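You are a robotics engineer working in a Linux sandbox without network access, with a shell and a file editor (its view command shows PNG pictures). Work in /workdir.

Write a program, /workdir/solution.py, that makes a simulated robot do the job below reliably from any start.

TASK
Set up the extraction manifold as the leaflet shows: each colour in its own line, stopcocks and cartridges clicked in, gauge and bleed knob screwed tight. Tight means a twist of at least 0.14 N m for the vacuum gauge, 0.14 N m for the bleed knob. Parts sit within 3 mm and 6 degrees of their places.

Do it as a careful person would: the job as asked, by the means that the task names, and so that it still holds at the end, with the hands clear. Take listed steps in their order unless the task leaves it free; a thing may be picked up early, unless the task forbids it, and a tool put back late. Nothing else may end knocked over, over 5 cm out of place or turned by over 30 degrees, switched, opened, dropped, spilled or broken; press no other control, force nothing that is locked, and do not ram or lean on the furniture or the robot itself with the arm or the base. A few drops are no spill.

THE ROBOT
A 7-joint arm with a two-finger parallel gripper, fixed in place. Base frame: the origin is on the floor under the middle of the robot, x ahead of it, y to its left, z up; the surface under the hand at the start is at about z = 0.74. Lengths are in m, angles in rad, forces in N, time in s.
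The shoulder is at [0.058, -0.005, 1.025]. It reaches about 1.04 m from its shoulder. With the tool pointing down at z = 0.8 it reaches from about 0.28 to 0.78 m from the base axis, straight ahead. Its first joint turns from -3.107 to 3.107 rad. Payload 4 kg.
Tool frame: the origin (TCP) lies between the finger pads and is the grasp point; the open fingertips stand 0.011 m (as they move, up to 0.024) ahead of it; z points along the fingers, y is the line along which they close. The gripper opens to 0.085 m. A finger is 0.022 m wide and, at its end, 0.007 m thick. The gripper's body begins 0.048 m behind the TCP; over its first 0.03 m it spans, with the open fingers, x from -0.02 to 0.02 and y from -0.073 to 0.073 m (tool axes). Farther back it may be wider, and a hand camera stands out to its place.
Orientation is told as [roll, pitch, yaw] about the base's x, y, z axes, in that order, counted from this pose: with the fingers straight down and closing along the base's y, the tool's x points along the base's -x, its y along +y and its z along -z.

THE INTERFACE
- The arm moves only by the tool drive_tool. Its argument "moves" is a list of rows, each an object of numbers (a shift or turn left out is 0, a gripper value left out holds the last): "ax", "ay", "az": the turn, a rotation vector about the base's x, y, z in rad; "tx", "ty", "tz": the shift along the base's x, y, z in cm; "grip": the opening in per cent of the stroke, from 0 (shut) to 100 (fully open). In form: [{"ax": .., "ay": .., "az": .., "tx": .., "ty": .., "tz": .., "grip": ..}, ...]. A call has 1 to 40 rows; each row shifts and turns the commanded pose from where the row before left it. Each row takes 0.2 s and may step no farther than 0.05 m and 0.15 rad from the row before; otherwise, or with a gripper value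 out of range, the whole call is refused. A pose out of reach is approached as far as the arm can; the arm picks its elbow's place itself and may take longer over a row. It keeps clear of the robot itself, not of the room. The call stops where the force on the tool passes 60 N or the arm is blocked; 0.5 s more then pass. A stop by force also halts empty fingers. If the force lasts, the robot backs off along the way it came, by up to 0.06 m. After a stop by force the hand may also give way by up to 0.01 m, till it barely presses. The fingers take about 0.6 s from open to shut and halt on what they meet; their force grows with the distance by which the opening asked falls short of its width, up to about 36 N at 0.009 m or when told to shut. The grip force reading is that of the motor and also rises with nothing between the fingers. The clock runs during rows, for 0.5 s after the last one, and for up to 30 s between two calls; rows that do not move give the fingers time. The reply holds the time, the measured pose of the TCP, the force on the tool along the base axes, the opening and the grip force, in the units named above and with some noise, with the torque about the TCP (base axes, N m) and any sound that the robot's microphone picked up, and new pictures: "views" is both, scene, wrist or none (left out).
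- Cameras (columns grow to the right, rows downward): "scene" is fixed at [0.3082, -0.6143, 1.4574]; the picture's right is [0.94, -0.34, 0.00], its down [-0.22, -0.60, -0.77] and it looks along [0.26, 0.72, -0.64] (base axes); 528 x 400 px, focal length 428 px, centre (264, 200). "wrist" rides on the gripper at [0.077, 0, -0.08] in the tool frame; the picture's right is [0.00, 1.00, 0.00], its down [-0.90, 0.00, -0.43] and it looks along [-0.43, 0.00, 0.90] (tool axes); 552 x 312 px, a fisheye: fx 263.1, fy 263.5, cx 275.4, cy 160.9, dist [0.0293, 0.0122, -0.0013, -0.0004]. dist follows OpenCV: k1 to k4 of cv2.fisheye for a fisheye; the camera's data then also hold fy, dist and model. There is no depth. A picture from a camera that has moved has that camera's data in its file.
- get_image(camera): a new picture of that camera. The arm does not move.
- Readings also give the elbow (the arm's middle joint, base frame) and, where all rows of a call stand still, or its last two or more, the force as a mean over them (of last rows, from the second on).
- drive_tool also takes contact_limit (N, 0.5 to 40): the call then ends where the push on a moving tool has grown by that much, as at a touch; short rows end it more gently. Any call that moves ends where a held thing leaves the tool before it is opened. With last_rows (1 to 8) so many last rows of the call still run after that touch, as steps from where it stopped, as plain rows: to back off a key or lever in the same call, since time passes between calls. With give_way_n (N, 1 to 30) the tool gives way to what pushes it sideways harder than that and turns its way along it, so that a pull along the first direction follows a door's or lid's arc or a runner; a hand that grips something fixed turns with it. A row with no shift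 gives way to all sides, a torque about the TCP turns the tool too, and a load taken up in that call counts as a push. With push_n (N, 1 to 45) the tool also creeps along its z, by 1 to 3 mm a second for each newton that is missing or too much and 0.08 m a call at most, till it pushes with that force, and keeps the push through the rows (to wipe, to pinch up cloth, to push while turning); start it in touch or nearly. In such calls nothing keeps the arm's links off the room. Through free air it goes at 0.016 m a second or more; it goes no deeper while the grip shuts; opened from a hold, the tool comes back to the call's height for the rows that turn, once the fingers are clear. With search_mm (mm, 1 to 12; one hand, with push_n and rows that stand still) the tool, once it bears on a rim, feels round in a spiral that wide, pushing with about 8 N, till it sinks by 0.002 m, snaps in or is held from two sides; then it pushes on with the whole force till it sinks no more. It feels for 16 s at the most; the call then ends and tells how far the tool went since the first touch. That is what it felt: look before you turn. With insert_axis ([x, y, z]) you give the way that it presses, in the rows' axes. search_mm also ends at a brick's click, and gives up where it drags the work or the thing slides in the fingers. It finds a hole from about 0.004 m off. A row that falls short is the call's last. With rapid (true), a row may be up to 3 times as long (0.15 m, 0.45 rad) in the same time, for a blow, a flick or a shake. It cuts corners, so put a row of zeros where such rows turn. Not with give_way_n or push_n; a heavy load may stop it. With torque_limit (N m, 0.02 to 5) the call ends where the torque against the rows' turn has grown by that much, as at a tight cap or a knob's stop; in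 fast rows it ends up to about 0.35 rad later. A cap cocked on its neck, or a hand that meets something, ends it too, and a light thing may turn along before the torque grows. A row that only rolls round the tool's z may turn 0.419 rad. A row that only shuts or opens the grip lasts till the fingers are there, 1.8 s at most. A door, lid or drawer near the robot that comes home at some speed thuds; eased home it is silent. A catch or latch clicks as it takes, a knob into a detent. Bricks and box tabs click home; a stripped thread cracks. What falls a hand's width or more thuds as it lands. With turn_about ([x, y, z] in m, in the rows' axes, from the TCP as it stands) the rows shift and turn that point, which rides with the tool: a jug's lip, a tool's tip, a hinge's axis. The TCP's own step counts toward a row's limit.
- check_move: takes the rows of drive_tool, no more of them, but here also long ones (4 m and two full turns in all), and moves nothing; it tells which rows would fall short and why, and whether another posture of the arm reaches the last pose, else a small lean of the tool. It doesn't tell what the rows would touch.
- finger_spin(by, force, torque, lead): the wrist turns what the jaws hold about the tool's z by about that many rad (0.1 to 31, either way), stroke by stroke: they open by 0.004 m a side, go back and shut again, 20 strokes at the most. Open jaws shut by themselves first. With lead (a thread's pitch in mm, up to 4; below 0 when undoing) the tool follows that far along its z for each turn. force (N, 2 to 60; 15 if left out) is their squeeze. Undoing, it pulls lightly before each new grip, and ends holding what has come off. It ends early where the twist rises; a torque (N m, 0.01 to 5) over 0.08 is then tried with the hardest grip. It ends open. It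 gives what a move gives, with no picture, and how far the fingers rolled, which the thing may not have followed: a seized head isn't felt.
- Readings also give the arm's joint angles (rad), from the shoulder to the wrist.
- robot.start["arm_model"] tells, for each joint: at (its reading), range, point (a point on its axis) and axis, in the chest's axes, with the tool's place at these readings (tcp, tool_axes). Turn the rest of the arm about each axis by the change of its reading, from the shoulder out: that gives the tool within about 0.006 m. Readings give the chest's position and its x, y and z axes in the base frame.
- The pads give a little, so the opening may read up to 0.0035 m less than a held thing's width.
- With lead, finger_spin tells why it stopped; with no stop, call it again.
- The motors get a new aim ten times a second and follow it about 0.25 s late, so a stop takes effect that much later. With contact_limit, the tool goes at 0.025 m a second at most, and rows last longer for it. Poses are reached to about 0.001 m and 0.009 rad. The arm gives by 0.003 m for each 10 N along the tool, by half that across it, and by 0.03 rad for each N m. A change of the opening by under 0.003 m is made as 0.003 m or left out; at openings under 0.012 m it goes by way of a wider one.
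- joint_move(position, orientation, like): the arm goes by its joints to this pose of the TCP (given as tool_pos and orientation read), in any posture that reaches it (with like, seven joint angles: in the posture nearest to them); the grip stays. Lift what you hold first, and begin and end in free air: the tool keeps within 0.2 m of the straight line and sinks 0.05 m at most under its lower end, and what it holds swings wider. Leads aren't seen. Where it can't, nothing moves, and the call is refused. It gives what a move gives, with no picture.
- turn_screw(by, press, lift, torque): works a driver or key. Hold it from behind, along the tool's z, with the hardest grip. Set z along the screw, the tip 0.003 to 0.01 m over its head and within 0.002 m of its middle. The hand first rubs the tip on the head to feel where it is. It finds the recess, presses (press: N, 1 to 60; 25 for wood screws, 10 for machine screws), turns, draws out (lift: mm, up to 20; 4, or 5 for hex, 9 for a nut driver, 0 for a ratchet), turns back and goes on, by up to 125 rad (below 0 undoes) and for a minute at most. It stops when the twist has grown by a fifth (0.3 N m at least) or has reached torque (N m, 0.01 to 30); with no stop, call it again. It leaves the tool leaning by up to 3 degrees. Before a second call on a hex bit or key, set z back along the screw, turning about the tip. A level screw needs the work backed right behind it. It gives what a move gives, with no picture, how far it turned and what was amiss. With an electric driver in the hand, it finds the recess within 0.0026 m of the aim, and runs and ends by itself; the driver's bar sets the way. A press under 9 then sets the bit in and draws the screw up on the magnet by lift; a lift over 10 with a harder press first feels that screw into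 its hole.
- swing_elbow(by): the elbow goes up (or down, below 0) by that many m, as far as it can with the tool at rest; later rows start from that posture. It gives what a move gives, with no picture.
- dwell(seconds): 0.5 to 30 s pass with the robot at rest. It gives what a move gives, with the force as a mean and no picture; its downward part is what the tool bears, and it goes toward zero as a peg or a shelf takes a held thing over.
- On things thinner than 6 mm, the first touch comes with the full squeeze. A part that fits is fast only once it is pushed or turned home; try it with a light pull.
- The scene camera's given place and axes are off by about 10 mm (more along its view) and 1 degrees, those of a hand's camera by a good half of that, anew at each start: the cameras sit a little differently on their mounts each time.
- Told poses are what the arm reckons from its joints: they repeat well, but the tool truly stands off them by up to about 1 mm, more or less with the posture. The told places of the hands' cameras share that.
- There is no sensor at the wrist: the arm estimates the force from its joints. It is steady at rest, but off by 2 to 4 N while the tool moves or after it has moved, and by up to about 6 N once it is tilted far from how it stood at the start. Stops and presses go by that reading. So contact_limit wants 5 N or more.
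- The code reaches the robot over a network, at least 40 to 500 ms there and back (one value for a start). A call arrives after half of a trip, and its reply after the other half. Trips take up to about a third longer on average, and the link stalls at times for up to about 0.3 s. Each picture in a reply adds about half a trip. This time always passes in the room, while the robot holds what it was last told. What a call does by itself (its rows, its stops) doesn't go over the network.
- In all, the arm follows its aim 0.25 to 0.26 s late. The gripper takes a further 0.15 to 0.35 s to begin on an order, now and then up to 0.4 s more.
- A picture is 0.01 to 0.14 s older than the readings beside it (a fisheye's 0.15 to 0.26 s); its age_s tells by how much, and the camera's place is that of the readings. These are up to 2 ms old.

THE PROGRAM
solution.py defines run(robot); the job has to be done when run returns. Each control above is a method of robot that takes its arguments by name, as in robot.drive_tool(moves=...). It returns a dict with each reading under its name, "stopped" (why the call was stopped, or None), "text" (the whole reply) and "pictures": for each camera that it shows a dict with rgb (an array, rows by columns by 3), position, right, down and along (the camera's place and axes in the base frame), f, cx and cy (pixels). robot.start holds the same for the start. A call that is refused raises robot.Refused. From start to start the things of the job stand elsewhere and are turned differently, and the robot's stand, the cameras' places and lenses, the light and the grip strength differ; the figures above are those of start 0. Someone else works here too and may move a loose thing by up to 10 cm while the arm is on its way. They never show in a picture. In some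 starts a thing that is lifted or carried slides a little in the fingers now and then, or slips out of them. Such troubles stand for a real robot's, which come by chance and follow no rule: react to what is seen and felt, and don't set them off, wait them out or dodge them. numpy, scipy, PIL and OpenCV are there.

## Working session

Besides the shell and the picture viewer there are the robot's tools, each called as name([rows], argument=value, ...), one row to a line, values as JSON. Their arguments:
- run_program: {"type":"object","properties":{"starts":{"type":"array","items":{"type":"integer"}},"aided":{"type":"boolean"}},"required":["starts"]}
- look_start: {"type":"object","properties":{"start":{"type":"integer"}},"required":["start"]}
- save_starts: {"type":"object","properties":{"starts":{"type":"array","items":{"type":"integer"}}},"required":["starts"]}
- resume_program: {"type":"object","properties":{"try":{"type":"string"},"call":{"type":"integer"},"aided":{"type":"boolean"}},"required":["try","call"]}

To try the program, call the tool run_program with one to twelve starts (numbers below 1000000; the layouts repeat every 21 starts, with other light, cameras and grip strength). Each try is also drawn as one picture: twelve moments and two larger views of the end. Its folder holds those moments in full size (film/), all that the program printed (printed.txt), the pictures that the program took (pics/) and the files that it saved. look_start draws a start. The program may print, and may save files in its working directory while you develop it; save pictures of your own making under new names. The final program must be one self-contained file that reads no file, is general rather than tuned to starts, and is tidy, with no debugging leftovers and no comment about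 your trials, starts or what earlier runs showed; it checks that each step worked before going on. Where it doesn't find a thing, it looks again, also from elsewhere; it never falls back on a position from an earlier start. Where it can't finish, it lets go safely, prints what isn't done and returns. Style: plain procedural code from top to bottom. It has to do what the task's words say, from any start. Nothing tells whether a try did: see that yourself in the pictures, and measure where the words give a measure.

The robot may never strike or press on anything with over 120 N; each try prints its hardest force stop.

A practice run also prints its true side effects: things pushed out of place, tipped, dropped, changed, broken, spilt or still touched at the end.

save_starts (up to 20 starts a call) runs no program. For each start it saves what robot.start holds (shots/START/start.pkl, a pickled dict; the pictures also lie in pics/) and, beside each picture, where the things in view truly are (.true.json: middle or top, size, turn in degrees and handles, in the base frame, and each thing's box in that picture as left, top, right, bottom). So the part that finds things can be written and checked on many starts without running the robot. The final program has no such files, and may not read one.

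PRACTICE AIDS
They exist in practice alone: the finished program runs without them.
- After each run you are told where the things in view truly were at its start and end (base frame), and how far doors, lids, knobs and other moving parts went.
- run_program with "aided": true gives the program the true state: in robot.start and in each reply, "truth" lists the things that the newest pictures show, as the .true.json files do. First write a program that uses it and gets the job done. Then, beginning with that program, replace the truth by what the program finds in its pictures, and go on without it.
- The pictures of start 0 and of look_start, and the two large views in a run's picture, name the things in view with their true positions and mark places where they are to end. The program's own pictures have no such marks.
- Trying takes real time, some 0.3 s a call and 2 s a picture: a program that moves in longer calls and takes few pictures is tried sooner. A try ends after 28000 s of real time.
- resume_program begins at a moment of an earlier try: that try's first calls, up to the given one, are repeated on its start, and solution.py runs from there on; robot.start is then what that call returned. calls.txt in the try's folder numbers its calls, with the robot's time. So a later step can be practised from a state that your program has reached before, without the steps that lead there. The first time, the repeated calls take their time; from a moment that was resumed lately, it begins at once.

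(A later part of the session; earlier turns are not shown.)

```bash
cd /workdir && ls && wc -l src/*.py && cat src/a_shapes.py
```

```text
ba0.py
build.py
cam.py
ch12.npy
crop.py
dev.py
ed.py
ex.py
lg.py
lib0.py
lib1.py
m1.py
m2.py
m3.py
m4.py
m5.py
meas.py
mont.py
mos.py
mount12.npy
pics
runs
shots
solution.py
src
start0
sv.py
t1.py
t10.py
t11.py
t12.py
t13.py
t14.py
t2.py
t3.py
t4.py
t5.py
t6.py
t7.py
t8.py
t9.py
tune.py
v
vf.py
zoom.py
  305 src/a_shapes.py
  134 src/b_vision.py
  205 src/c_search.py
  226 src/d_motion.py
  159 src/e_things.py
  324 src/f_job.py
   60 src/z_debug.py
 1413 total
"""Sets up the extraction manifold as its leaflet shows.

Every thing is described by a few cylinders and boxes. The same description serves to find
it in the hand camera's pictures (by fitting its edges) and to keep the hand clear of it.
Poses are 4 x 4 matrices; a part's origin is the middle of its foot, its z points up.
"""
import collections
import functools
import itertools

import cv2
import numpy as np
from numpy.linalg import inv as inverse
from scipy.spatial.transform import Rotation

TABLE = 0.74
UP = np.array([0.0, 0.0, 1.0])

# What a surface looks like. Where two meet, the earlier one tells what edge to look for.
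RED, YELLOW, GREEN, BLUE, BRASS, TINTED, DARK, BRIGHT, PALE, PLAIN, GLASS = range(11)
COLOURS = ("red", "yellow", "green", "blue")
HUES = ((0, 24), (46, 24), (130, 55), (220, 40), (42, 30))  # middle and half width, degrees
LINES = (-0.072, -0.032, 0.032, 0.072)              # along the chamber, in the colours' order
STUDS = {"bleed knob": (0.1603, -0.036), "gauge": (0.1603, 0.032)}
SLOTS = (-0.069, -0.023, 0.023, 0.069)              # along the rack and the holder
ROWS = {"tube": 0.024, "cartridge": -0.024}         # across the rack
HEIGHT = {"tube": 0.080, "cartridge": 0.070, "stopcock": 0.035, "cup": 0.048, "gauge": 0.028, "bleed knob": 0.025}

# How wide a part is where it is held, how far over its foot the fingertips stand, what it goes into,
# how far over that thing's foot it comes to rest by its own weight, and how deep it has entered by then.
Part = collections.namedtuple("Part", "width level host height depth")
PARTS = {"carrier": Part(0.018, 0.066, "chamber", 0.011, 0.097),
         "tube": Part(0.0158, 0.064, "carrier", 0.006, 0.037),
         "lid": Part(0.022, 0.023, "chamber", 0.101, 0.007),
         "bleed knob": Part(0.0266, 0.012, "chamber", 0.0897, 0.001),
         "gauge": Part(0.0392, 0.013, "chamber", 0.085, 0.0055),
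         "stopcock": Part(0.0117, 0.0265, "lid", 0.022, 0.005),
         "cartridge": Part(0.0158, 0.051, "lid", 0.049, 0.007),
         "cup": Part(0.0281, 0.028, "lid", 0.104, 0.014)}


class Stuck(Exception):
    """A step that can't be done."""


# ---------------------------------------------------------------- poses

def pose(x=0.0, y=0.0, z=0.0, yaw=0.0, pitch=0.0):
    """A shift, then a turn about z, then a turn about the new y."""
    c, s, cp, sp = np.cos(yaw), np.sin(yaw), np.cos(pitch), np.sin(pitch)
    return np.array([[c * cp, -s, c * sp, x], [s * cp, c, s * sp, y], [-sp, 0, cp, z], [0, 0, 0, 1.0]])


def screw(step):
    """The pose of a shift (step[:3]) and a rotation vector (step[3:])."""
    T = pose(*step[:3])
    T[:3, :3] = cv2.Rodrigues(np.array(step[3:], float))[0]
    return T


def unscrew(T):
    return np.r_[T[:3, 3], Rotation.from_matrix(T[:3, :3]).as_rotvec()]


def apply(T, points):
    return np.asarray(points) @ T[:3, :3].T + T[:3, 3]


def raised(T, height):
    return pose(z=height) @ T


def yaw_of(T):
    """The turn about the vertical, told by the y axis, which leaning leaves level."""
    return np.arctan2(-T[0, 1], T[1, 1])


def wrap(angle):
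    return (angle + np.pi) % (2 * np.pi) - np.pi


def apart(A, B):
    return np.linalg.norm(A[:3, 3] - B[:3, 3])


# ---------------------------------------------------------------- shapes

def cylinder(radius, z0, z1, look, x=0.0, y=0.0, frame=np.eye(4)):
    return frame @ pose(x, y, (z0 + z1) / 2), np.array([radius, radius, (z1 - z0) / 2]), True, look


def disc(radius, z, look, x=0.0, y=0.0):
    return cylinder(radius, z - 0.0001, z + 0.0001, look, x, y)


def box(x0, x1, y0, y1, z0, z1, look, frame=np.eye(4)):
    low, high = np.array([x0, y0, z0]), np.array([x1, y1, z1])
    return frame @ pose(*(low + high) / 2), abs(high - low) / 2, False, look


def solids(pieces):
    """Pieces as arrays: their frames, half sizes, whether they are round, and looks."""
    return tuple(np.array(column) for column in zip(*pieces))


def placed(shape, T):
    return (T @ shape[0],) + shape[1:]


def joined(shapes):
    return tuple(np.concatenate(column) for column in zip(*shapes))


def picked(shape, which):
    return tuple(column[which] for column in shape)


@functools.lru_cache(None)
def shape_of(kind, colour=None):
    lines = list(enumerate(LINES))
    along_x, along_y = pose(pitch=np.pi / 2), pose(yaw=np.pi / 2, pitch=np.pi / 2)
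    if kind == "chamber":
        pieces = [box(-.108, .108, s * .0365, s * .0445, 0, .108, GLASS) for s in (-1, 1)]
        pieces += [box(s * .100, s * .108, -.0445, .0445, 0, .108, GLASS) for s in (-1, 1)]
        pieces += [disc(.007, .0005, DARK, s * .0952, t * .0321) for s in (-1, 1) for t in (-1, 1)]
        pieces += [box(x - .014, x + .014, -.0447, -.0446, .0158, .0273, c) for c, x in lines]
        pieces += [box(-.09, .09, -.0445, -.044, .013, .030, PLAIN)]
        pieces += [cylinder(.004, .0805, .0905, BRASS, *xy) for xy in STUDS.values()]
        pieces += [box(.150, .171, -.0495, .045, .0626, .0805, BRASS),
                   cylinder(.005, .108, .150, BRASS, frame=pose(z=.0715) @ along_x),
                   cylinder(.004, .045, .069, BRASS, frame=pose(.1603, 0, .0715) @ along_y),
                   cylinder(.005, 0, .0626, BRASS, .1603, 0)]
    elif kind == "carrier":
        pieces = [box(-.0985, .0985, -.0345, .0345, 0, .006, PLAIN), box(-.0985, .0985, -.018, .018, .006, .0422, PLAIN),
                  cylinder(.006, .0422, .068, PLAIN), cylinder(.009, .068, .086, PLAIN)]
        pieces += [disc(.0157, .0424, c, x) for c, x in lines] + [disc(.0103, .0425, PLAIN, x) for x in LINES]
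    elif kind == "lid":
        pieces = [box(-.098, .098, -.0345, .0345, 0, .007, PLAIN), box(-.112, .112, -.048, .048, .007, .0181, PLAIN),
                  box(-.1115, .1115, -.0478, .0478, .0181, .0183, BRIGHT),
                  cylinder(.007, .0184, .025, DARK), cylinder(.011, .025, .040, DARK)]
        for c, x in lines:
            pieces += [disc(.0143, .0184, c, x), cylinder(.0062, .0185, .027, PALE, x), disc(.0022, .027, DARK, x)]
    elif kind == "tube":
        pieces = [cylinder(.0075, 0, .0525, PLAIN), cylinder(.008, .0525, .0785, colour), cylinder(.0079, .0785, .080, BRIGHT),
                  disc(.0068, .080, PLAIN)]
    elif kind == "cartridge":
        pieces = [cylinder(.002, 0, .008, PALE), cylinder(.007, .008, .032, PALE),
                  cylinder(.008, .032, .0625, colour), cylinder(.0079, .0625, .070, PALE)]
    elif kind == "stopcock":
        pieces = [cylinder(.002, 0, .008, PALE), cylinder(.0068, .008, .0248, colour), cylinder(.006, .0248, .035, PALE),
                  cylinder(.003, -.0115, 0, PALE, frame=pose(z=.0165) @ along_y),
                  box(-.002, .002, -.014, -.0115, .0095, .0235, colour), disc(.0022, .035, PLAIN)]
    elif kind == "cup":
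        pieces = [cylinder(.0042, 0, .015, PALE), cylinder(.009, .015, .019, PALE), cylinder(.014, .019, .0474, PALE),
                  disc(.015, .0475, BRIGHT), disc(.0126, .0476, PLAIN)]
    elif kind == "gauge":
        pieces = [cylinder(.010, 0, .0125, PLAIN), cylinder(.0195, .0123, .025, DARK), cylinder(.0197, .025, .0279, PLAIN),
                  disc(.0182, .028, BRIGHT), disc(.0019, .0283, DARK)]
    elif kind == "bleed knob":
        pieces = [cylinder(.010, 0, .0135, BRASS), cylinder(.0135, .0135, .0253, BRASS)]
    elif kind == "holder":
        pieces = [box(-.089, .089, -.044, .044, 0, .0179, PLAIN)]
        pieces += [disc(r, .018, DARK, x, y) for x in SLOTS for y, r in ((-.024, .003), (.024, .0066))]
    elif kind == "rack":
        pieces = [box(-.089, .089, -.044, .044, 0, .034, PLAIN)]
    elif kind == "full rack":
        pieces = [box(-.089, .089, -.044, .044, 0, .034, PLAIN)]
        for x in SLOTS:
            pieces += [cylinder(.008, .0565, .0825, TINTED, x, ROWS["tube"]), disc(.0078, .0826, PLAIN, x, ROWS["tube"]),
                       cylinder(.008, .036, .0665, TINTED, x, ROWS["cartridge"]),
                       cylinder(.0079, .0665, .074, BRIGHT, x, ROWS["cartridge"])]
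    elif kind == "leaflet":
        pieces = [box(0, .001, -.21, .21, 0, .297, BRIGHT, pose(z=.003, pitch=0.52)),
                  box(.002, .16, -.21, .21, 0, .002, PLAIN)]
    else:   # the neighbour's apparatus: two bottles in a tray, beside white cases
        pieces = [box(-.035, .032, -.097, .036, 0, .019, BLUE), box(-.166, -.054, -.11, .02, 0, .0495, PLAIN),
                  box(-.166, -.054, -.11, .02, .0495, .05, BRIGHT), box(-.166, .122, -.4, -.115, 0, .055, PLAIN)]
        for colour, y in ((RED, 0), (BLUE, -.0615)):
            pieces += [cylinder(.028, .019, .122, PLAIN, 0, y), cylinder(.0135, .124, .141, colour, 0, y)]
    return solids(pieces)


def surface(frame, half, is_round, spacing):
    """Points all over a piece."""
    ticks = [np.linspace(-h, h, int(np.ceil(2 * h / spacing)) + 1) for h in half]
    points = np.stack(np.meshgrid(*ticks), -1).reshape(-1, 3)
    points = points[(abs(points) > half - 1e-9).any(1)]
    if is_round:
        points[:, :2] *= (abs(points[:, :2]).max(1) / (np.hypot(*points[:, :2].T) + 1e-12))[:, None]
    return apply(frame, points)


def distances(shape, points, most=0.04):
    """How far each point lies outside the shape, up to most."""
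    frames, halves, rounds, _ = shape
    centres, extents = frames[:, :3, 3], np.einsum("pij,pj->pi", abs(frames[:, :3, :3]), halves) + most
    near = np.flatnonzero(((centres + extents > points.min(0)) & (centres - extents < points.max(0))).all(1))
    point, piece = np.nonzero((abs(points[:, None] - centres[near]) < extents[near]).all(2))
    piece = near[piece]
    local = np.einsum("ni,nij->nj", points[point] - centres[piece], frames[piece, :3, :3])
    out, radial = abs(local) - halves[piece], np.hypot(local[:, 0], local[:, 1]) - halves[piece, 0]
    out[rounds[piece], 0], out[rounds[piece], 1] = radial[rounds[piece]], -1
    least = np.full(len(points), most)
    np.minimum.at(least, point, np.linalg.norm(np.maximum(out, 0), axis=1) + np.minimum(out.max(1), 0))
    return least


def cast(shape, eye, targets):
    """The piece that each ray from the eye meets first (-1: none), and where (1: at the target)."""
    frames, halves, rounds, _ = shape
    start = np.einsum("pi,pij->pj", eye - frames[:, :3, 3], frames[:, :3, :3])
    way = ((targets - eye) @ frames[:, :3, :3]) + 1e-12
    start, halves = start[:, None], halves[:, None]
    one, other = (-halves - start) / way, (halves - start) / way
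    enter, leave = np.minimum(one, other).max(2), np.maximum(one, other).min(2)
    a, b = (way[..., :2] ** 2).sum(2), (way * start)[..., :2].sum(2)
    square = b * b - a * ((start[..., :2] ** 2).sum(2) - halves[..., 0] ** 2)
    root = np.sqrt(np.maximum(square, 0))
    enter[rounds] = np.maximum(enter, (-b - root) / a)[rounds]
    leave[rounds] = np.where(square > 0, np.minimum(leave, (root - b) / a), -1)[rounds]
    enter[(enter > leave) | (enter < 0)] = np.inf
    depth = enter.min(0)
    return np.where(np.isfinite(depth), enter.argmin(0), -1), depth


def outlines(shape, eye):
    """Points along the pieces' edges as the eye sees them, with tangents and their piece.

    Glass has none, nor has a print that is seen edge on.
    """
    found = []
    for i, (frame, half, is_round, look) in enumerate(zip(*shape)):
        local_eye = apply(inverse(frame), eye)
        if look == GLASS or half.min() < 0.0003 and abs(local_eye[half.argmin()]) < 0.25 * np.linalg.norm(local_eye):
            continue
        spacing = 0.012 * np.linalg.norm(local_eye)
        levels = (half[2],) if half[2] < 0.0005 else (half[2], -half[2])
        strokes = []
        if is_round:
            count = int(np.clip(6.3 * half[0] / spacing, 8, 32))
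            turn = np.arange(count) * 2 * np.pi / count
            c, s, zero = np.cos(turn), np.sin(turn), np.zeros(count)
            for z in levels:
                found.append((apply(frame, np.c_[half[0] * c, half[0] * s, zero + z]),
                              np.c_[-s, c, zero] @ frame[:3, :3].T, np.full(count, i)))
            spread = np.arccos(half[0] / max(half[0], np.hypot(*local_eye[:2])))
            for side in np.arctan2(local_eye[1], local_eye[0]) + np.array([-spread, spread]):
                strokes.append(((half[0] * np.cos(side), half[0] * np.sin(side), 0), 2))
        else:
            for s in (-1, 1):
                strokes += [((0, s * half[1], z), 0) for z in levels] + [((s * half[0], 0, z), 1) for z in levels]
                strokes += [((s * half[0], t * half[1], 0), 2) for t in (-1, 1)]
        for middle, axis in strokes:
            count = int(min(2 * half[axis] / spacing, 14))
            if count:
                steps = ((np.arange(count) + 0.5) / count * 2 - 1)[:, None] * half[axis] * np.eye(3)[axis]
                found.append((apply(frame, middle + steps), np.tile(frame[:3, axis], (count, 1)), np.full(count, i)))
    return joined(found)


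def edges(shape, eye):
    """The edges that show: points, a step across each, and the look that the step leaves."""
    points, tangents, owner = outlines(shape, eye)
    across = np.cross(tangents, points - eye)
    across *= 0.0003 / (np.linalg.norm(across, axis=1)[:, None] + 1e-12)
    opaque = np.flatnonzero(shape[3] != GLASS)
    piece, depth = cast(picked(shape, opaque), eye, np.r_[points - across, points + across])
    piece, depth = np.where(piece < 0, -1, opaque[piece]).reshape(2, -1), depth.reshape(2, -1)
    looks = np.where(piece < 0, PLAIN, shape[3][piece])
    own = piece == owner
    shows = (own[0] != own[1]) & (np.where(own[0], depth[1], depth[0]) > 0.985) & (looks[0] != looks[1])
    across[looks[1] < looks[0]] *= -1
    return points[shows], across[shows], looks.min(0)[shows]


# ---------------------------------------------------------------- the hand

OPEN = 0.0853
CAMERA = np.array([0.077, 0.0, -0.08])
SIGHT = np.array([-0.432, 0.0, 0.902])


def fingertip(gap):
    """How far the fingertips stand ahead of the TCP."""
    return np.sqrt(0.0575 ** 2 - (0.037 - (OPEN - gap) / 2) ** 2) - 0.033


def fingers(gap):
    """The fingers in the tool's frame."""
    tip, pieces = fingertip(gap), []
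    for width, thickness, front, back in ((.011, .008, 0, .018), (.011, .013, .018, .041),
                                          (.0175, .033, .041, .060), (.020, .052, .060, .080)):
        outer = min(gap / 2 + thickness, 0.075)
        pieces += [box(-width, width, side * gap / 2, side * outer, tip - back, tip - front, PLAIN) for side in (-1, 1)]
    return solids(pieces)


@functools.lru_cache(None)
def hand(gap):
    """Fingers, palm, camera and wrist in the tool's frame, as points with a margin each (x, y, z, margin)."""
    pieces = [(piece, 0.007 if i < 4 else 0.011) for i, piece in enumerate(zip(*fingers(gap)))]
    pieces += [(box(-.02, .02, -.071, .071, -.1, -.05, PLAIN), 0.014), (box(.03, .10, -.04, .04, -.14, -.065, PLAIN), 0.016),
               (cylinder(.045, -.36, -.09, PLAIN), 0.024)]
    return np.concatenate([np.insert(surface(*piece[:3], spacing), 3, max(spacing - 0.009, 0) / 2, axis=1)
                           for piece, spacing in pieces])
```

```bash
cd /workdir && cat src/b_vision.py src/c_search.py
```

```text
# ---------------------------------------------------------------- pictures

def develop(raw, tool, gap):
    """A hand camera's picture as layers (each colour, any colour, lightness) with its pose."""
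    rgb = raw["rgb"].astype(np.float32) / 255
    sample = rgb[10:200:3, 40:-40:3].reshape(-1, 3)
    sample = sample[(sample.min(1) > 0.15) & (sample.max(1) < 0.95)]
    gain = np.ones(3, np.float32)
    for tolerance in (0.3, 0.12, 0.06):
        shown = sample * gain
        grey = sample[np.ptp(shown, axis=1) < tolerance * shown.max(1)]
        if len(grey) > 50:
            gain = np.median(grey.max(1)[:, None] / grey, axis=0)
    rgb = cv2.GaussianBlur(np.minimum(rgb * gain, 1), (0, 0), 0.6)
    hue, saturation, value = cv2.split(cv2.cvtColor(rgb, cv2.COLOR_RGB2HSV))
    layers = [saturation * value * np.clip(2 - 2 * abs((hue - middle + 180) % 360 - 180) / width, 0, 1)
              for middle, width in HUES]
    u, _, vt = np.linalg.svd(np.array([raw["right"], raw["down"], raw["along"]], float).T)
    told = pose(*raw["position"])
    told[:3, :3] = u @ vt
    return {"layers": np.array(layers + [saturation * value, rgb.mean(2)], np.float32), "told": told, "pose": told, "tool": tool,
            "fingers": placed(fingers(gap), tool), "dist": raw["dist"],
            "focal": np.array([raw["f"], raw["fy"]]), "centre": np.array([raw["cx"], raw["cy"]])}


def project(picture, points):
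    q = apply(inverse(picture["pose"]), points)
    radius = np.hypot(q[..., 0], q[..., 1]) + 1e-9
    angle = np.arctan2(radius, q[..., 2])
    a2, (k1, k2, k3, k4) = np.minimum(angle * angle, 2), picture["dist"]
    bent = angle * (1 + a2 * (k1 + a2 * (k2 + a2 * (k3 + a2 * k4))))
    return picture["centre"] + picture["focal"] * q[..., :2] * (bent / radius)[..., None]


def framed(picture, pixels, border=4):
    height, width = picture["layers"].shape[1:]
    u, v = pixels[..., 0], pixels[..., 1]
    return ((u > border) & (u < width - border) & (v > border) & (v < height - border)
            & (np.hypot(u - width / 2, v - height / 2) < 0.52 * width))


def in_front(shape, eye, points):
    """The opaque pieces that might hide some of the points, and the first piece in any case."""
    middle = points.mean(0)
    way, offsets = middle - eye, shape[0][:, :3, 3] - eye
    aside = offsets - np.clip(offsets @ way / (way @ way), 0, 1)[:, None] * way
    near = np.linalg.norm(aside, axis=1) < np.linalg.norm(shape[1], axis=1) + np.linalg.norm(points - middle, axis=1).max()
    near[0] = True
    return picked(shape, near & (shape[3] != GLASS))


def measure(picture, shape, reach, blockers):
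    """Looks for the shape's edges within reach (pixels).

    Gives their points, their offsets in pixels, the offsets' change with the points, and
    whether an edge was found.
    """
    eye = picture["pose"][:3, 3]
    points, across, looks = edges(shape, eye)
    if not len(points):
        return points, np.zeros(0), points, np.zeros(0, bool)
    pixels = project(picture, points)
    normal = project(picture, points + across) - pixels
    length = np.linalg.norm(normal, axis=1)[:, None]
    normal /= length
    free = framed(picture, pixels)
    blockers = in_front(joined([picture["fingers"]] + blockers), eye, points)
    for side in (-1.5, 1.5):
        free &= cast(blockers, eye, points + side * across / length)[1] > 1
    points, looks, pixels, normal = points[free], looks[free], pixels[free], normal[free]
    if not len(points):
        return points, np.zeros(0), points, np.zeros(0, bool)
    steps = np.arange(-reach - 1, reach + 1.01, 0.5)
    where = (pixels[:, None] + steps[:, None] * normal[:, None]).astype(np.float32)
    profiles = np.array([cv2.remap(layer, where, None, cv2.INTER_LINEAR, borderMode=cv2.BORDER_REPLICATE)
                         for layer in picture["layers"]])
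    drops, steps, each = profiles[..., :-2] - profiles[..., 2:], steps[1:-1], np.arange(len(points))
    drop = drops[np.minimum(looks, DARK), each]
    purity = (profiles[np.minimum(looks, DARK), each] / (profiles[DARK] + 0.02))[:, :-2]
    drop[looks < BRASS] = np.maximum(drop, -0.6 * np.clip(4 * purity - 0.8, 0, 1) * drops[DARK])[looks < BRASS]
    drop[looks == DARK] *= -1
    drop[looks == PALE] = np.maximum(drop, -0.25 * drop)[looks == PALE]
    drop[looks == BRASS] = np.maximum(drop, 0.6 * drops[DARK])[looks == BRASS]
    peaks = (drop[:, 1:-1] >= drop[:, :-2]) & (drop[:, 1:-1] >= drop[:, 2:])
    best = (peaks * drop[:, 1:-1] / (1 + (steps[1:-1] / reach) ** 2)).argmax(1) + 1
    before, peak, after = (drop[each, best + k] for k in (-1, 0, 1))
    offsets = steps[best] + 0.25 * np.clip((after - before) / (2 * peak - before - after + 1e-6), -1, 1)
    found = peaks[each, best - 1] & (peak > 0.025)
    slopes = np.stack([((project(picture, points + 1e-4 * axis) - pixels) * normal).sum(1) / 1e-4
                       for axis in np.eye(3)], 1)
    return points, offsets, slopes, found


def equations(sighting, frame, reach):
    """Weighted rows that tell the sighting's offsets from a small screw in the frame, and the weights."""
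    points, offsets, slopes, found = sighting
    slopes = slopes @ frame[:3, :3]
    rows = np.c_[slopes, np.cross(apply(inverse(frame), points), slopes)]
    weight = found * np.sqrt(min(1, 40 / max(found.sum(), 1))) / max(0.4, reach / 4)
    return rows * weight[:, None], offsets * weight, weight


def solve(rows, offsets, spreads, so_far):
    """The step that explains most of the offsets, keeping the sum of steps within its spreads."""
    trust, step = np.ones(len(offsets)), np.zeros(len(spreads))
    scale = 1.5 * np.median(abs(offsets[offsets != 0])) if offsets.any() else 1
    for shrink in (1, 0.8, 0.6, 0.5):
        trust = 1 / (1 + ((offsets - rows @ step) / max(scale * shrink * 2, 0.3)) ** 2)
        scaled = rows * spreads
        step = spreads * np.linalg.solve(scaled.T @ (scaled * trust[:, None]) + np.eye(len(spreads)),
                                         scaled.T @ (trust * offsets) - so_far / np.maximum(spreads, 1e-9))
    return step


def fit(shape, T, pictures, spreads, frame, blockers):
    """Moves the shape from T onto its edges in the pictures.

    The spreads tell how far it may shift along and turn about the axes of the frame; besides, all
    edges may show a little too far out or in. Gives the pose and the share of its edges that were met.
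    """
    spreads, total, start = np.r_[spreads, 0.3], np.zeros(7), inverse(frame) @ T
    pixel = min(apart(picture["pose"], frame) / picture["focal"][0] for picture in pictures)
    for reach in np.clip(np.round(np.array([0.007, 0.005, 0.003, 0.0015, 0]) / pixel), 1.5, 12):
        here = frame @ screw(total[:6])
        sightings = [measure(picture, placed(shape, here @ start), reach, blockers) for picture in pictures]
        rows, offsets, weights = joined([equations(s, frame @ pose(*total[:3]), reach) for s in sightings])
        if len(offsets) < 8:
            return T, 0.0
        total[6] = 0
        total = total + solve(np.c_[rows, weights], offsets, spreads, total)
    _, offsets, _, found = joined(sightings)
    return frame @ screw(total[:6]) @ start, np.mean(found & (abs(offsets) < 0.9))


# ---------------------------------------------------------------- searching

CELL = 0.0025


def worth(picture, blockers):
    """How much each pixel counts: nothing on the fingers and blockers, little near them."""
    height, width = picture["layers"].shape[1:]
    mask = framed(picture, np.stack(np.meshgrid(np.arange(width), np.arange(height)), -1)).astype(np.uint8)
    for shape in [picture["fingers"]] + blockers:
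        for piece in zip(*picked(shape, shape[3] != GLASS)):
            pixels = project(picture, surface(*piece[:3], max(piece[1].max() / 2, 0.005)))
            if framed(picture, pixels).any():
                cv2.fillConvexPoly(mask, cv2.convexHull(pixels.round().astype(np.int32)), 0)
    return np.clip((cv2.distanceTransform(mask, cv2.DIST_L2, 3) - 2) / 4, 0, 1)


def plan_of(pictures, low, high, blockers=()):
    """Readies the pictures to be seen from above, over the area from low to high."""
    xs, ys = (a + CELL * np.arange(4 * np.ceil((b - a) / CELL / 4)) for a, b in zip(low, high))
    return {"grid": np.stack(np.meshgrid(xs, ys, indexing="ij"), -1),
            "views": [(picture, worth(picture, list(blockers))) for picture in pictures]}


def slices(plan, level, layer):
    """Each picture's layer on the plan's cells at a height, with where it is valid and its weight."""
    size = plan["grid"].shape[1::-1]
    rough = cv2.resize(plan["grid"], None, fx=0.25, fy=0.25, interpolation=cv2.INTER_AREA)
    rough = np.dstack([rough, np.full(rough.shape[:2], level)])
    for picture, valid in plan["views"]:
        pixels = cv2.resize(project(picture, rough).astype(np.float32), size)
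        valid = cv2.remap(valid, pixels, None, cv2.INTER_LINEAR)
        near = cv2.resize(np.linalg.norm(rough - picture["pose"][:3, 3], axis=2).astype(np.float32) ** -4, size)
        yield cv2.remap(picture["layers"][layer], pixels, None, cv2.INTER_LINEAR), valid, valid * near


def evidence(plan, level, look, radius):
    """Up to 1 for each cell: whether a spot of this look and radius shows there, at that height."""
    if (level, look, radius) not in plan:
        total, weights = 0, 5.0
        for values, valid, weight in slices(plan, level, min(look, DARK)):
            both = np.dstack([values * valid, valid + 1e-4])
            inner = cv2.GaussianBlur(both, (0, 0), 0.55 * radius / CELL)
            outer = cv2.blur(both, (2 * round(2.2 * radius / CELL) + 1,) * 2)
            rise = (inner[..., 0] / inner[..., 1] - outer[..., 0] / outer[..., 1]) * (-1 if look == DARK else 1)
            total, weights = total + weight * rise / (abs(rise) + 0.05), weights + weight
        plan[level, look, radius] = np.tanh(2 * total / weights)
    return plan[level, look, radius]


def spots(shape):
    """The shape as spots seen from above: on coloured and pale pieces, and inside bright and dark rims.

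    Each has a place, a look, a radius and a weight.
    """
    coloured, pale = [], []
    for frame, half, _, look in zip(*picked(shape, (shape[3] <= TINTED) | (shape[3] == PALE))):
        extent = abs(frame[:3, :3]) @ half
        long = extent[:2].argmax()
        radius, count = extent[1 - long], max(1, round(extent[long] / extent[1 - long] / 1.5))
        for step in ((np.arange(count) + 0.5) / count * 2 - 1) * extent[long]:
            if 0.0015 < radius < 0.02:
                spot = frame[:3, 3] + step * np.eye(3)[long], min(look, BRIGHT), max(radius, 0.003)
                (pale if look == PALE else coloured).append(spot)
    points, across, looks = edges(shape, (TABLE + 0.8) * UP)
    radius = max(0.003, np.ptp(points, axis=0).max() / 40)
    inside = points - 0.4 * radius * across / np.linalg.norm(across, axis=1)[:, None]
    rims = [(point, look, radius) for point, look in zip(inside, looks) if look in (DARK, BRIGHT)]
    groups = (coloured, 2), (pale, min(len(pale) / 3, 1)), (rims[::len(rims) // 24 + 1], min(len(rims) / 12, 1.5))
    return [spot + (weight / len(group),) for group, weight in groups for spot in group]


def guesses(plan, shape, rests):
    """The poses, with scores, in which the shape's spots agree best with the plan."""
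    found = []
    for rest, turns in rests:
        marks = spots(placed(shape, rest))
        for yaw in np.arange(turns) * 2 * np.pi / turns:
            score = 0
            for point, look, radius, weight in marks:
                shown = evidence(plan, round(point[2] / 0.004) * 0.004, look, round(radius, 3))
                x, y, _ = apply(pose(yaw=yaw), point) / CELL
                shown = cv2.warpAffine(shown, np.float32([[1, 0, -y], [0, 1, -x]]), shown.shape[::-1])
                score = score + shown * float(weight / sum(mark[3] for mark in marks))
            for _ in range(4):
                i, j = np.unravel_index(score.argmax(), score.shape)
                found.append((float(score[i, j]), plan["grid"][i, j], pose(*plan["grid"][i, j], yaw=yaw) @ rest))
                cv2.circle(score, (int(j), int(i)), 8, -1, -1)
    kept = []
    for score, place, T in sorted(found, key=lambda guess: -guess[0]):
        rivals = [other for _, there, other in kept if np.linalg.norm(place - there) < 0.015]
        unlike = all(np.trace(other[:3, :3].T @ T[:3, :3]) < 2.5 or abs(other[2, 3] - T[2, 3]) > 0.005 for other in rivals)
        if len(kept) < 24 and len(rivals) < 4 and unlike and (not kept or score > kept[0][0] - 0.25):
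            kept.append((score, place, T))
    return [(score, T) for score, _, T in kept]


def rests_of(kind):
    """The ways in which a thing may rest at the origin, each with the number of turns worth trying."""
    def lying(height, roll=0.0, pitch=np.pi / 2):
        return pose(z=TABLE + height, pitch=pitch) @ pose(z=-HEIGHT[kind] / 2, yaw=roll), 16

    if kind == "stopcock":
        return [lying(0.007, roll) for roll in (0.33, -0.6, -1.57, -2.54, -3.47)] + [(pose(z=TABLE + 0.0125), 8)]
    if kind == "cup":
        return [(pose(z=TABLE), 1), (pose(z=TABLE + 0.006), 1), lying(0.0142), lying(0.0142, pitch=1.134)]
    if kind in ROWS:
        return [lying(0.008)]
    return [(pose(z=TABLE), 1 if kind in STUDS else 120)]


def stands(T):
    return T[2, 2] > 0.9


def middle_of(kind, T):
    return apply(T, [0, 0, HEIGHT.get(kind, 0.04) / 2])


def best_views(pictures, point, count):
    """The nearest pictures that show the point. Those from straight above come later, as tops glare there."""
    def drawback(picture):
        way = picture["pose"][:3, 3] - point
        return np.linalg.norm(way) * (1.3 if way[2] > 0.93 * np.linalg.norm(way) else 1)

    shown = [p for p in pictures if framed(p, project(p, point), 20)
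             and cast(p["fingers"], p["pose"][:3, 3], point[None])[1][0] > 1]
    return sorted(shown, key=drawback)[:count]


def settle(kind, shape, T, pictures, blockers):
    """Fits a thing that rests on something: it may shift, turn and roll, but hardly rise or tip."""
    turn = 0 if kind in HEIGHT and kind != "stopcock" else 0.3
    if stands(T):
        tip = 0.015 if kind in HEIGHT and T[2, 3] > TABLE + 0.002 else 0
        frame, spreads = pose(*middle_of(kind, T), yaw_of(T)), (0.01, 0.01, tip / 30, tip, tip, turn)
    else:
        frame = pose(*middle_of(kind, T), np.arctan2(T[1, 2], T[0, 2]))
        spreads = (0.01, 0.01, 0.0002, turn, 0.02, 0.3)
    return fit(shape, T, pictures, spreads, frame, blockers)


def likeliest(kind, shape, tried, pictures, blockers):
    """The best of some guesses after each was fitted, and the share of its edges that were met."""
    best = (-1, None, 0)
    for score, T in tried:
        views = best_views(pictures, middle_of(kind, T), 3)
        if views:
            T, share = settle(kind, shape, T, views, blockers)
            best = max(best, (score / 2 + share, T, share), key=lambda entry: entry[0])
    return best[1:]


def recognise(kind, shape, T, pictures, blockers):
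    """Fits a thing near T. One that lies is also tried end for end, and in its other ways of lying."""
    tried = [(0, T)]
    if not stands(T):
        x, y, _ = middle_of(kind, T)
        tried += [(0, pose(x, y, yaw=np.arctan2(T[1, 2], T[0, 2]) + flip) @ rest)
                  for rest, _ in rests_of(kind) if not stands(rest) for flip in (0, np.pi)]
    return likeliest(kind, shape, tried, pictures, blockers)


def find(kind, shape, pictures, low, high, blockers):
    """The likeliest pose of a thing in an area, and the share of its edges that show there."""
    tried = guesses(plan_of(pictures, low, high, blockers), shape, rests_of(kind))
    T, share = likeliest(kind, shape, tried, pictures, blockers)
    return (T, share) if T is None else recognise(kind, shape, T, pictures, blockers)


def table_edge(pictures, low, high, axis, sense):
    """Where the grey table ends along an axis, if the pictures show that."""
    plan = plan_of(pictures, low, high)
    tint, light, weight = (sum(values ** power * weight for values, _, weight in slices(plan, TABLE, layer)).sum(1 - axis)
                           for layer, power in ((TINTED, 1), (DARK, 1), (DARK, 0)))
    profile = (tint / (light + 1e-6))[::sense]
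    rises = np.array([profile[i:i + 12].min() - np.median(profile[i - 12:i]) for i in range(12, len(profile) - 12)])
    rises[weight[::sense][24:] < 100] = 0
    places = (plan["grid"][:, 0, 0], plan["grid"][0, :, 1])[axis][::sense][12:-12]
    return places[rises.argmax()] if rises.max() > 0.14 else None


def calibrated(pictures, shape, T):
    """The hand camera's error on its mount, from pictures of one thing taken from several sides.

    Also gives the share of the thing's edges that were met.
    """
    spreads = np.r_[[0.008] * 3, [0.015] * 3, 0.02, 0.02, 0, 0, 0, 0.1, [0.0004] * 3 * len(pictures)]
    total = np.zeros(len(spreads))
    for reach in (20, 14, 9, 6, 4, 2.5, 1.5, 1.5):
        parts = []
        for i, picture in enumerate(pictures):
            picture["pose"], own = picture["told"] @ screw(total[:6]), slice(12 + 3 * i, 15 + 3 * i)
            here = pose(*total[own]) @ T @ screw(total[6:12])
            sighting = measure(picture, placed(shape, here), reach, [])
            by_thing, offsets, _ = equations(sighting, here, reach)
            rows = np.zeros((len(offsets), len(total)))
            rows[:, :6], rows[:, 6:12] = -equations(sighting, picture["pose"], reach)[0], by_thing
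            rows[:, own] = equations(sighting, pose(), reach)[0][:, :3]
            parts.append((rows, offsets, sighting[3] & (abs(sighting[1]) < 0.9)))
        rows, offsets, met = joined(parts)
        total = total + solve(rows, offsets, spreads, total)
    return screw(total[:6]), met.mean()
```

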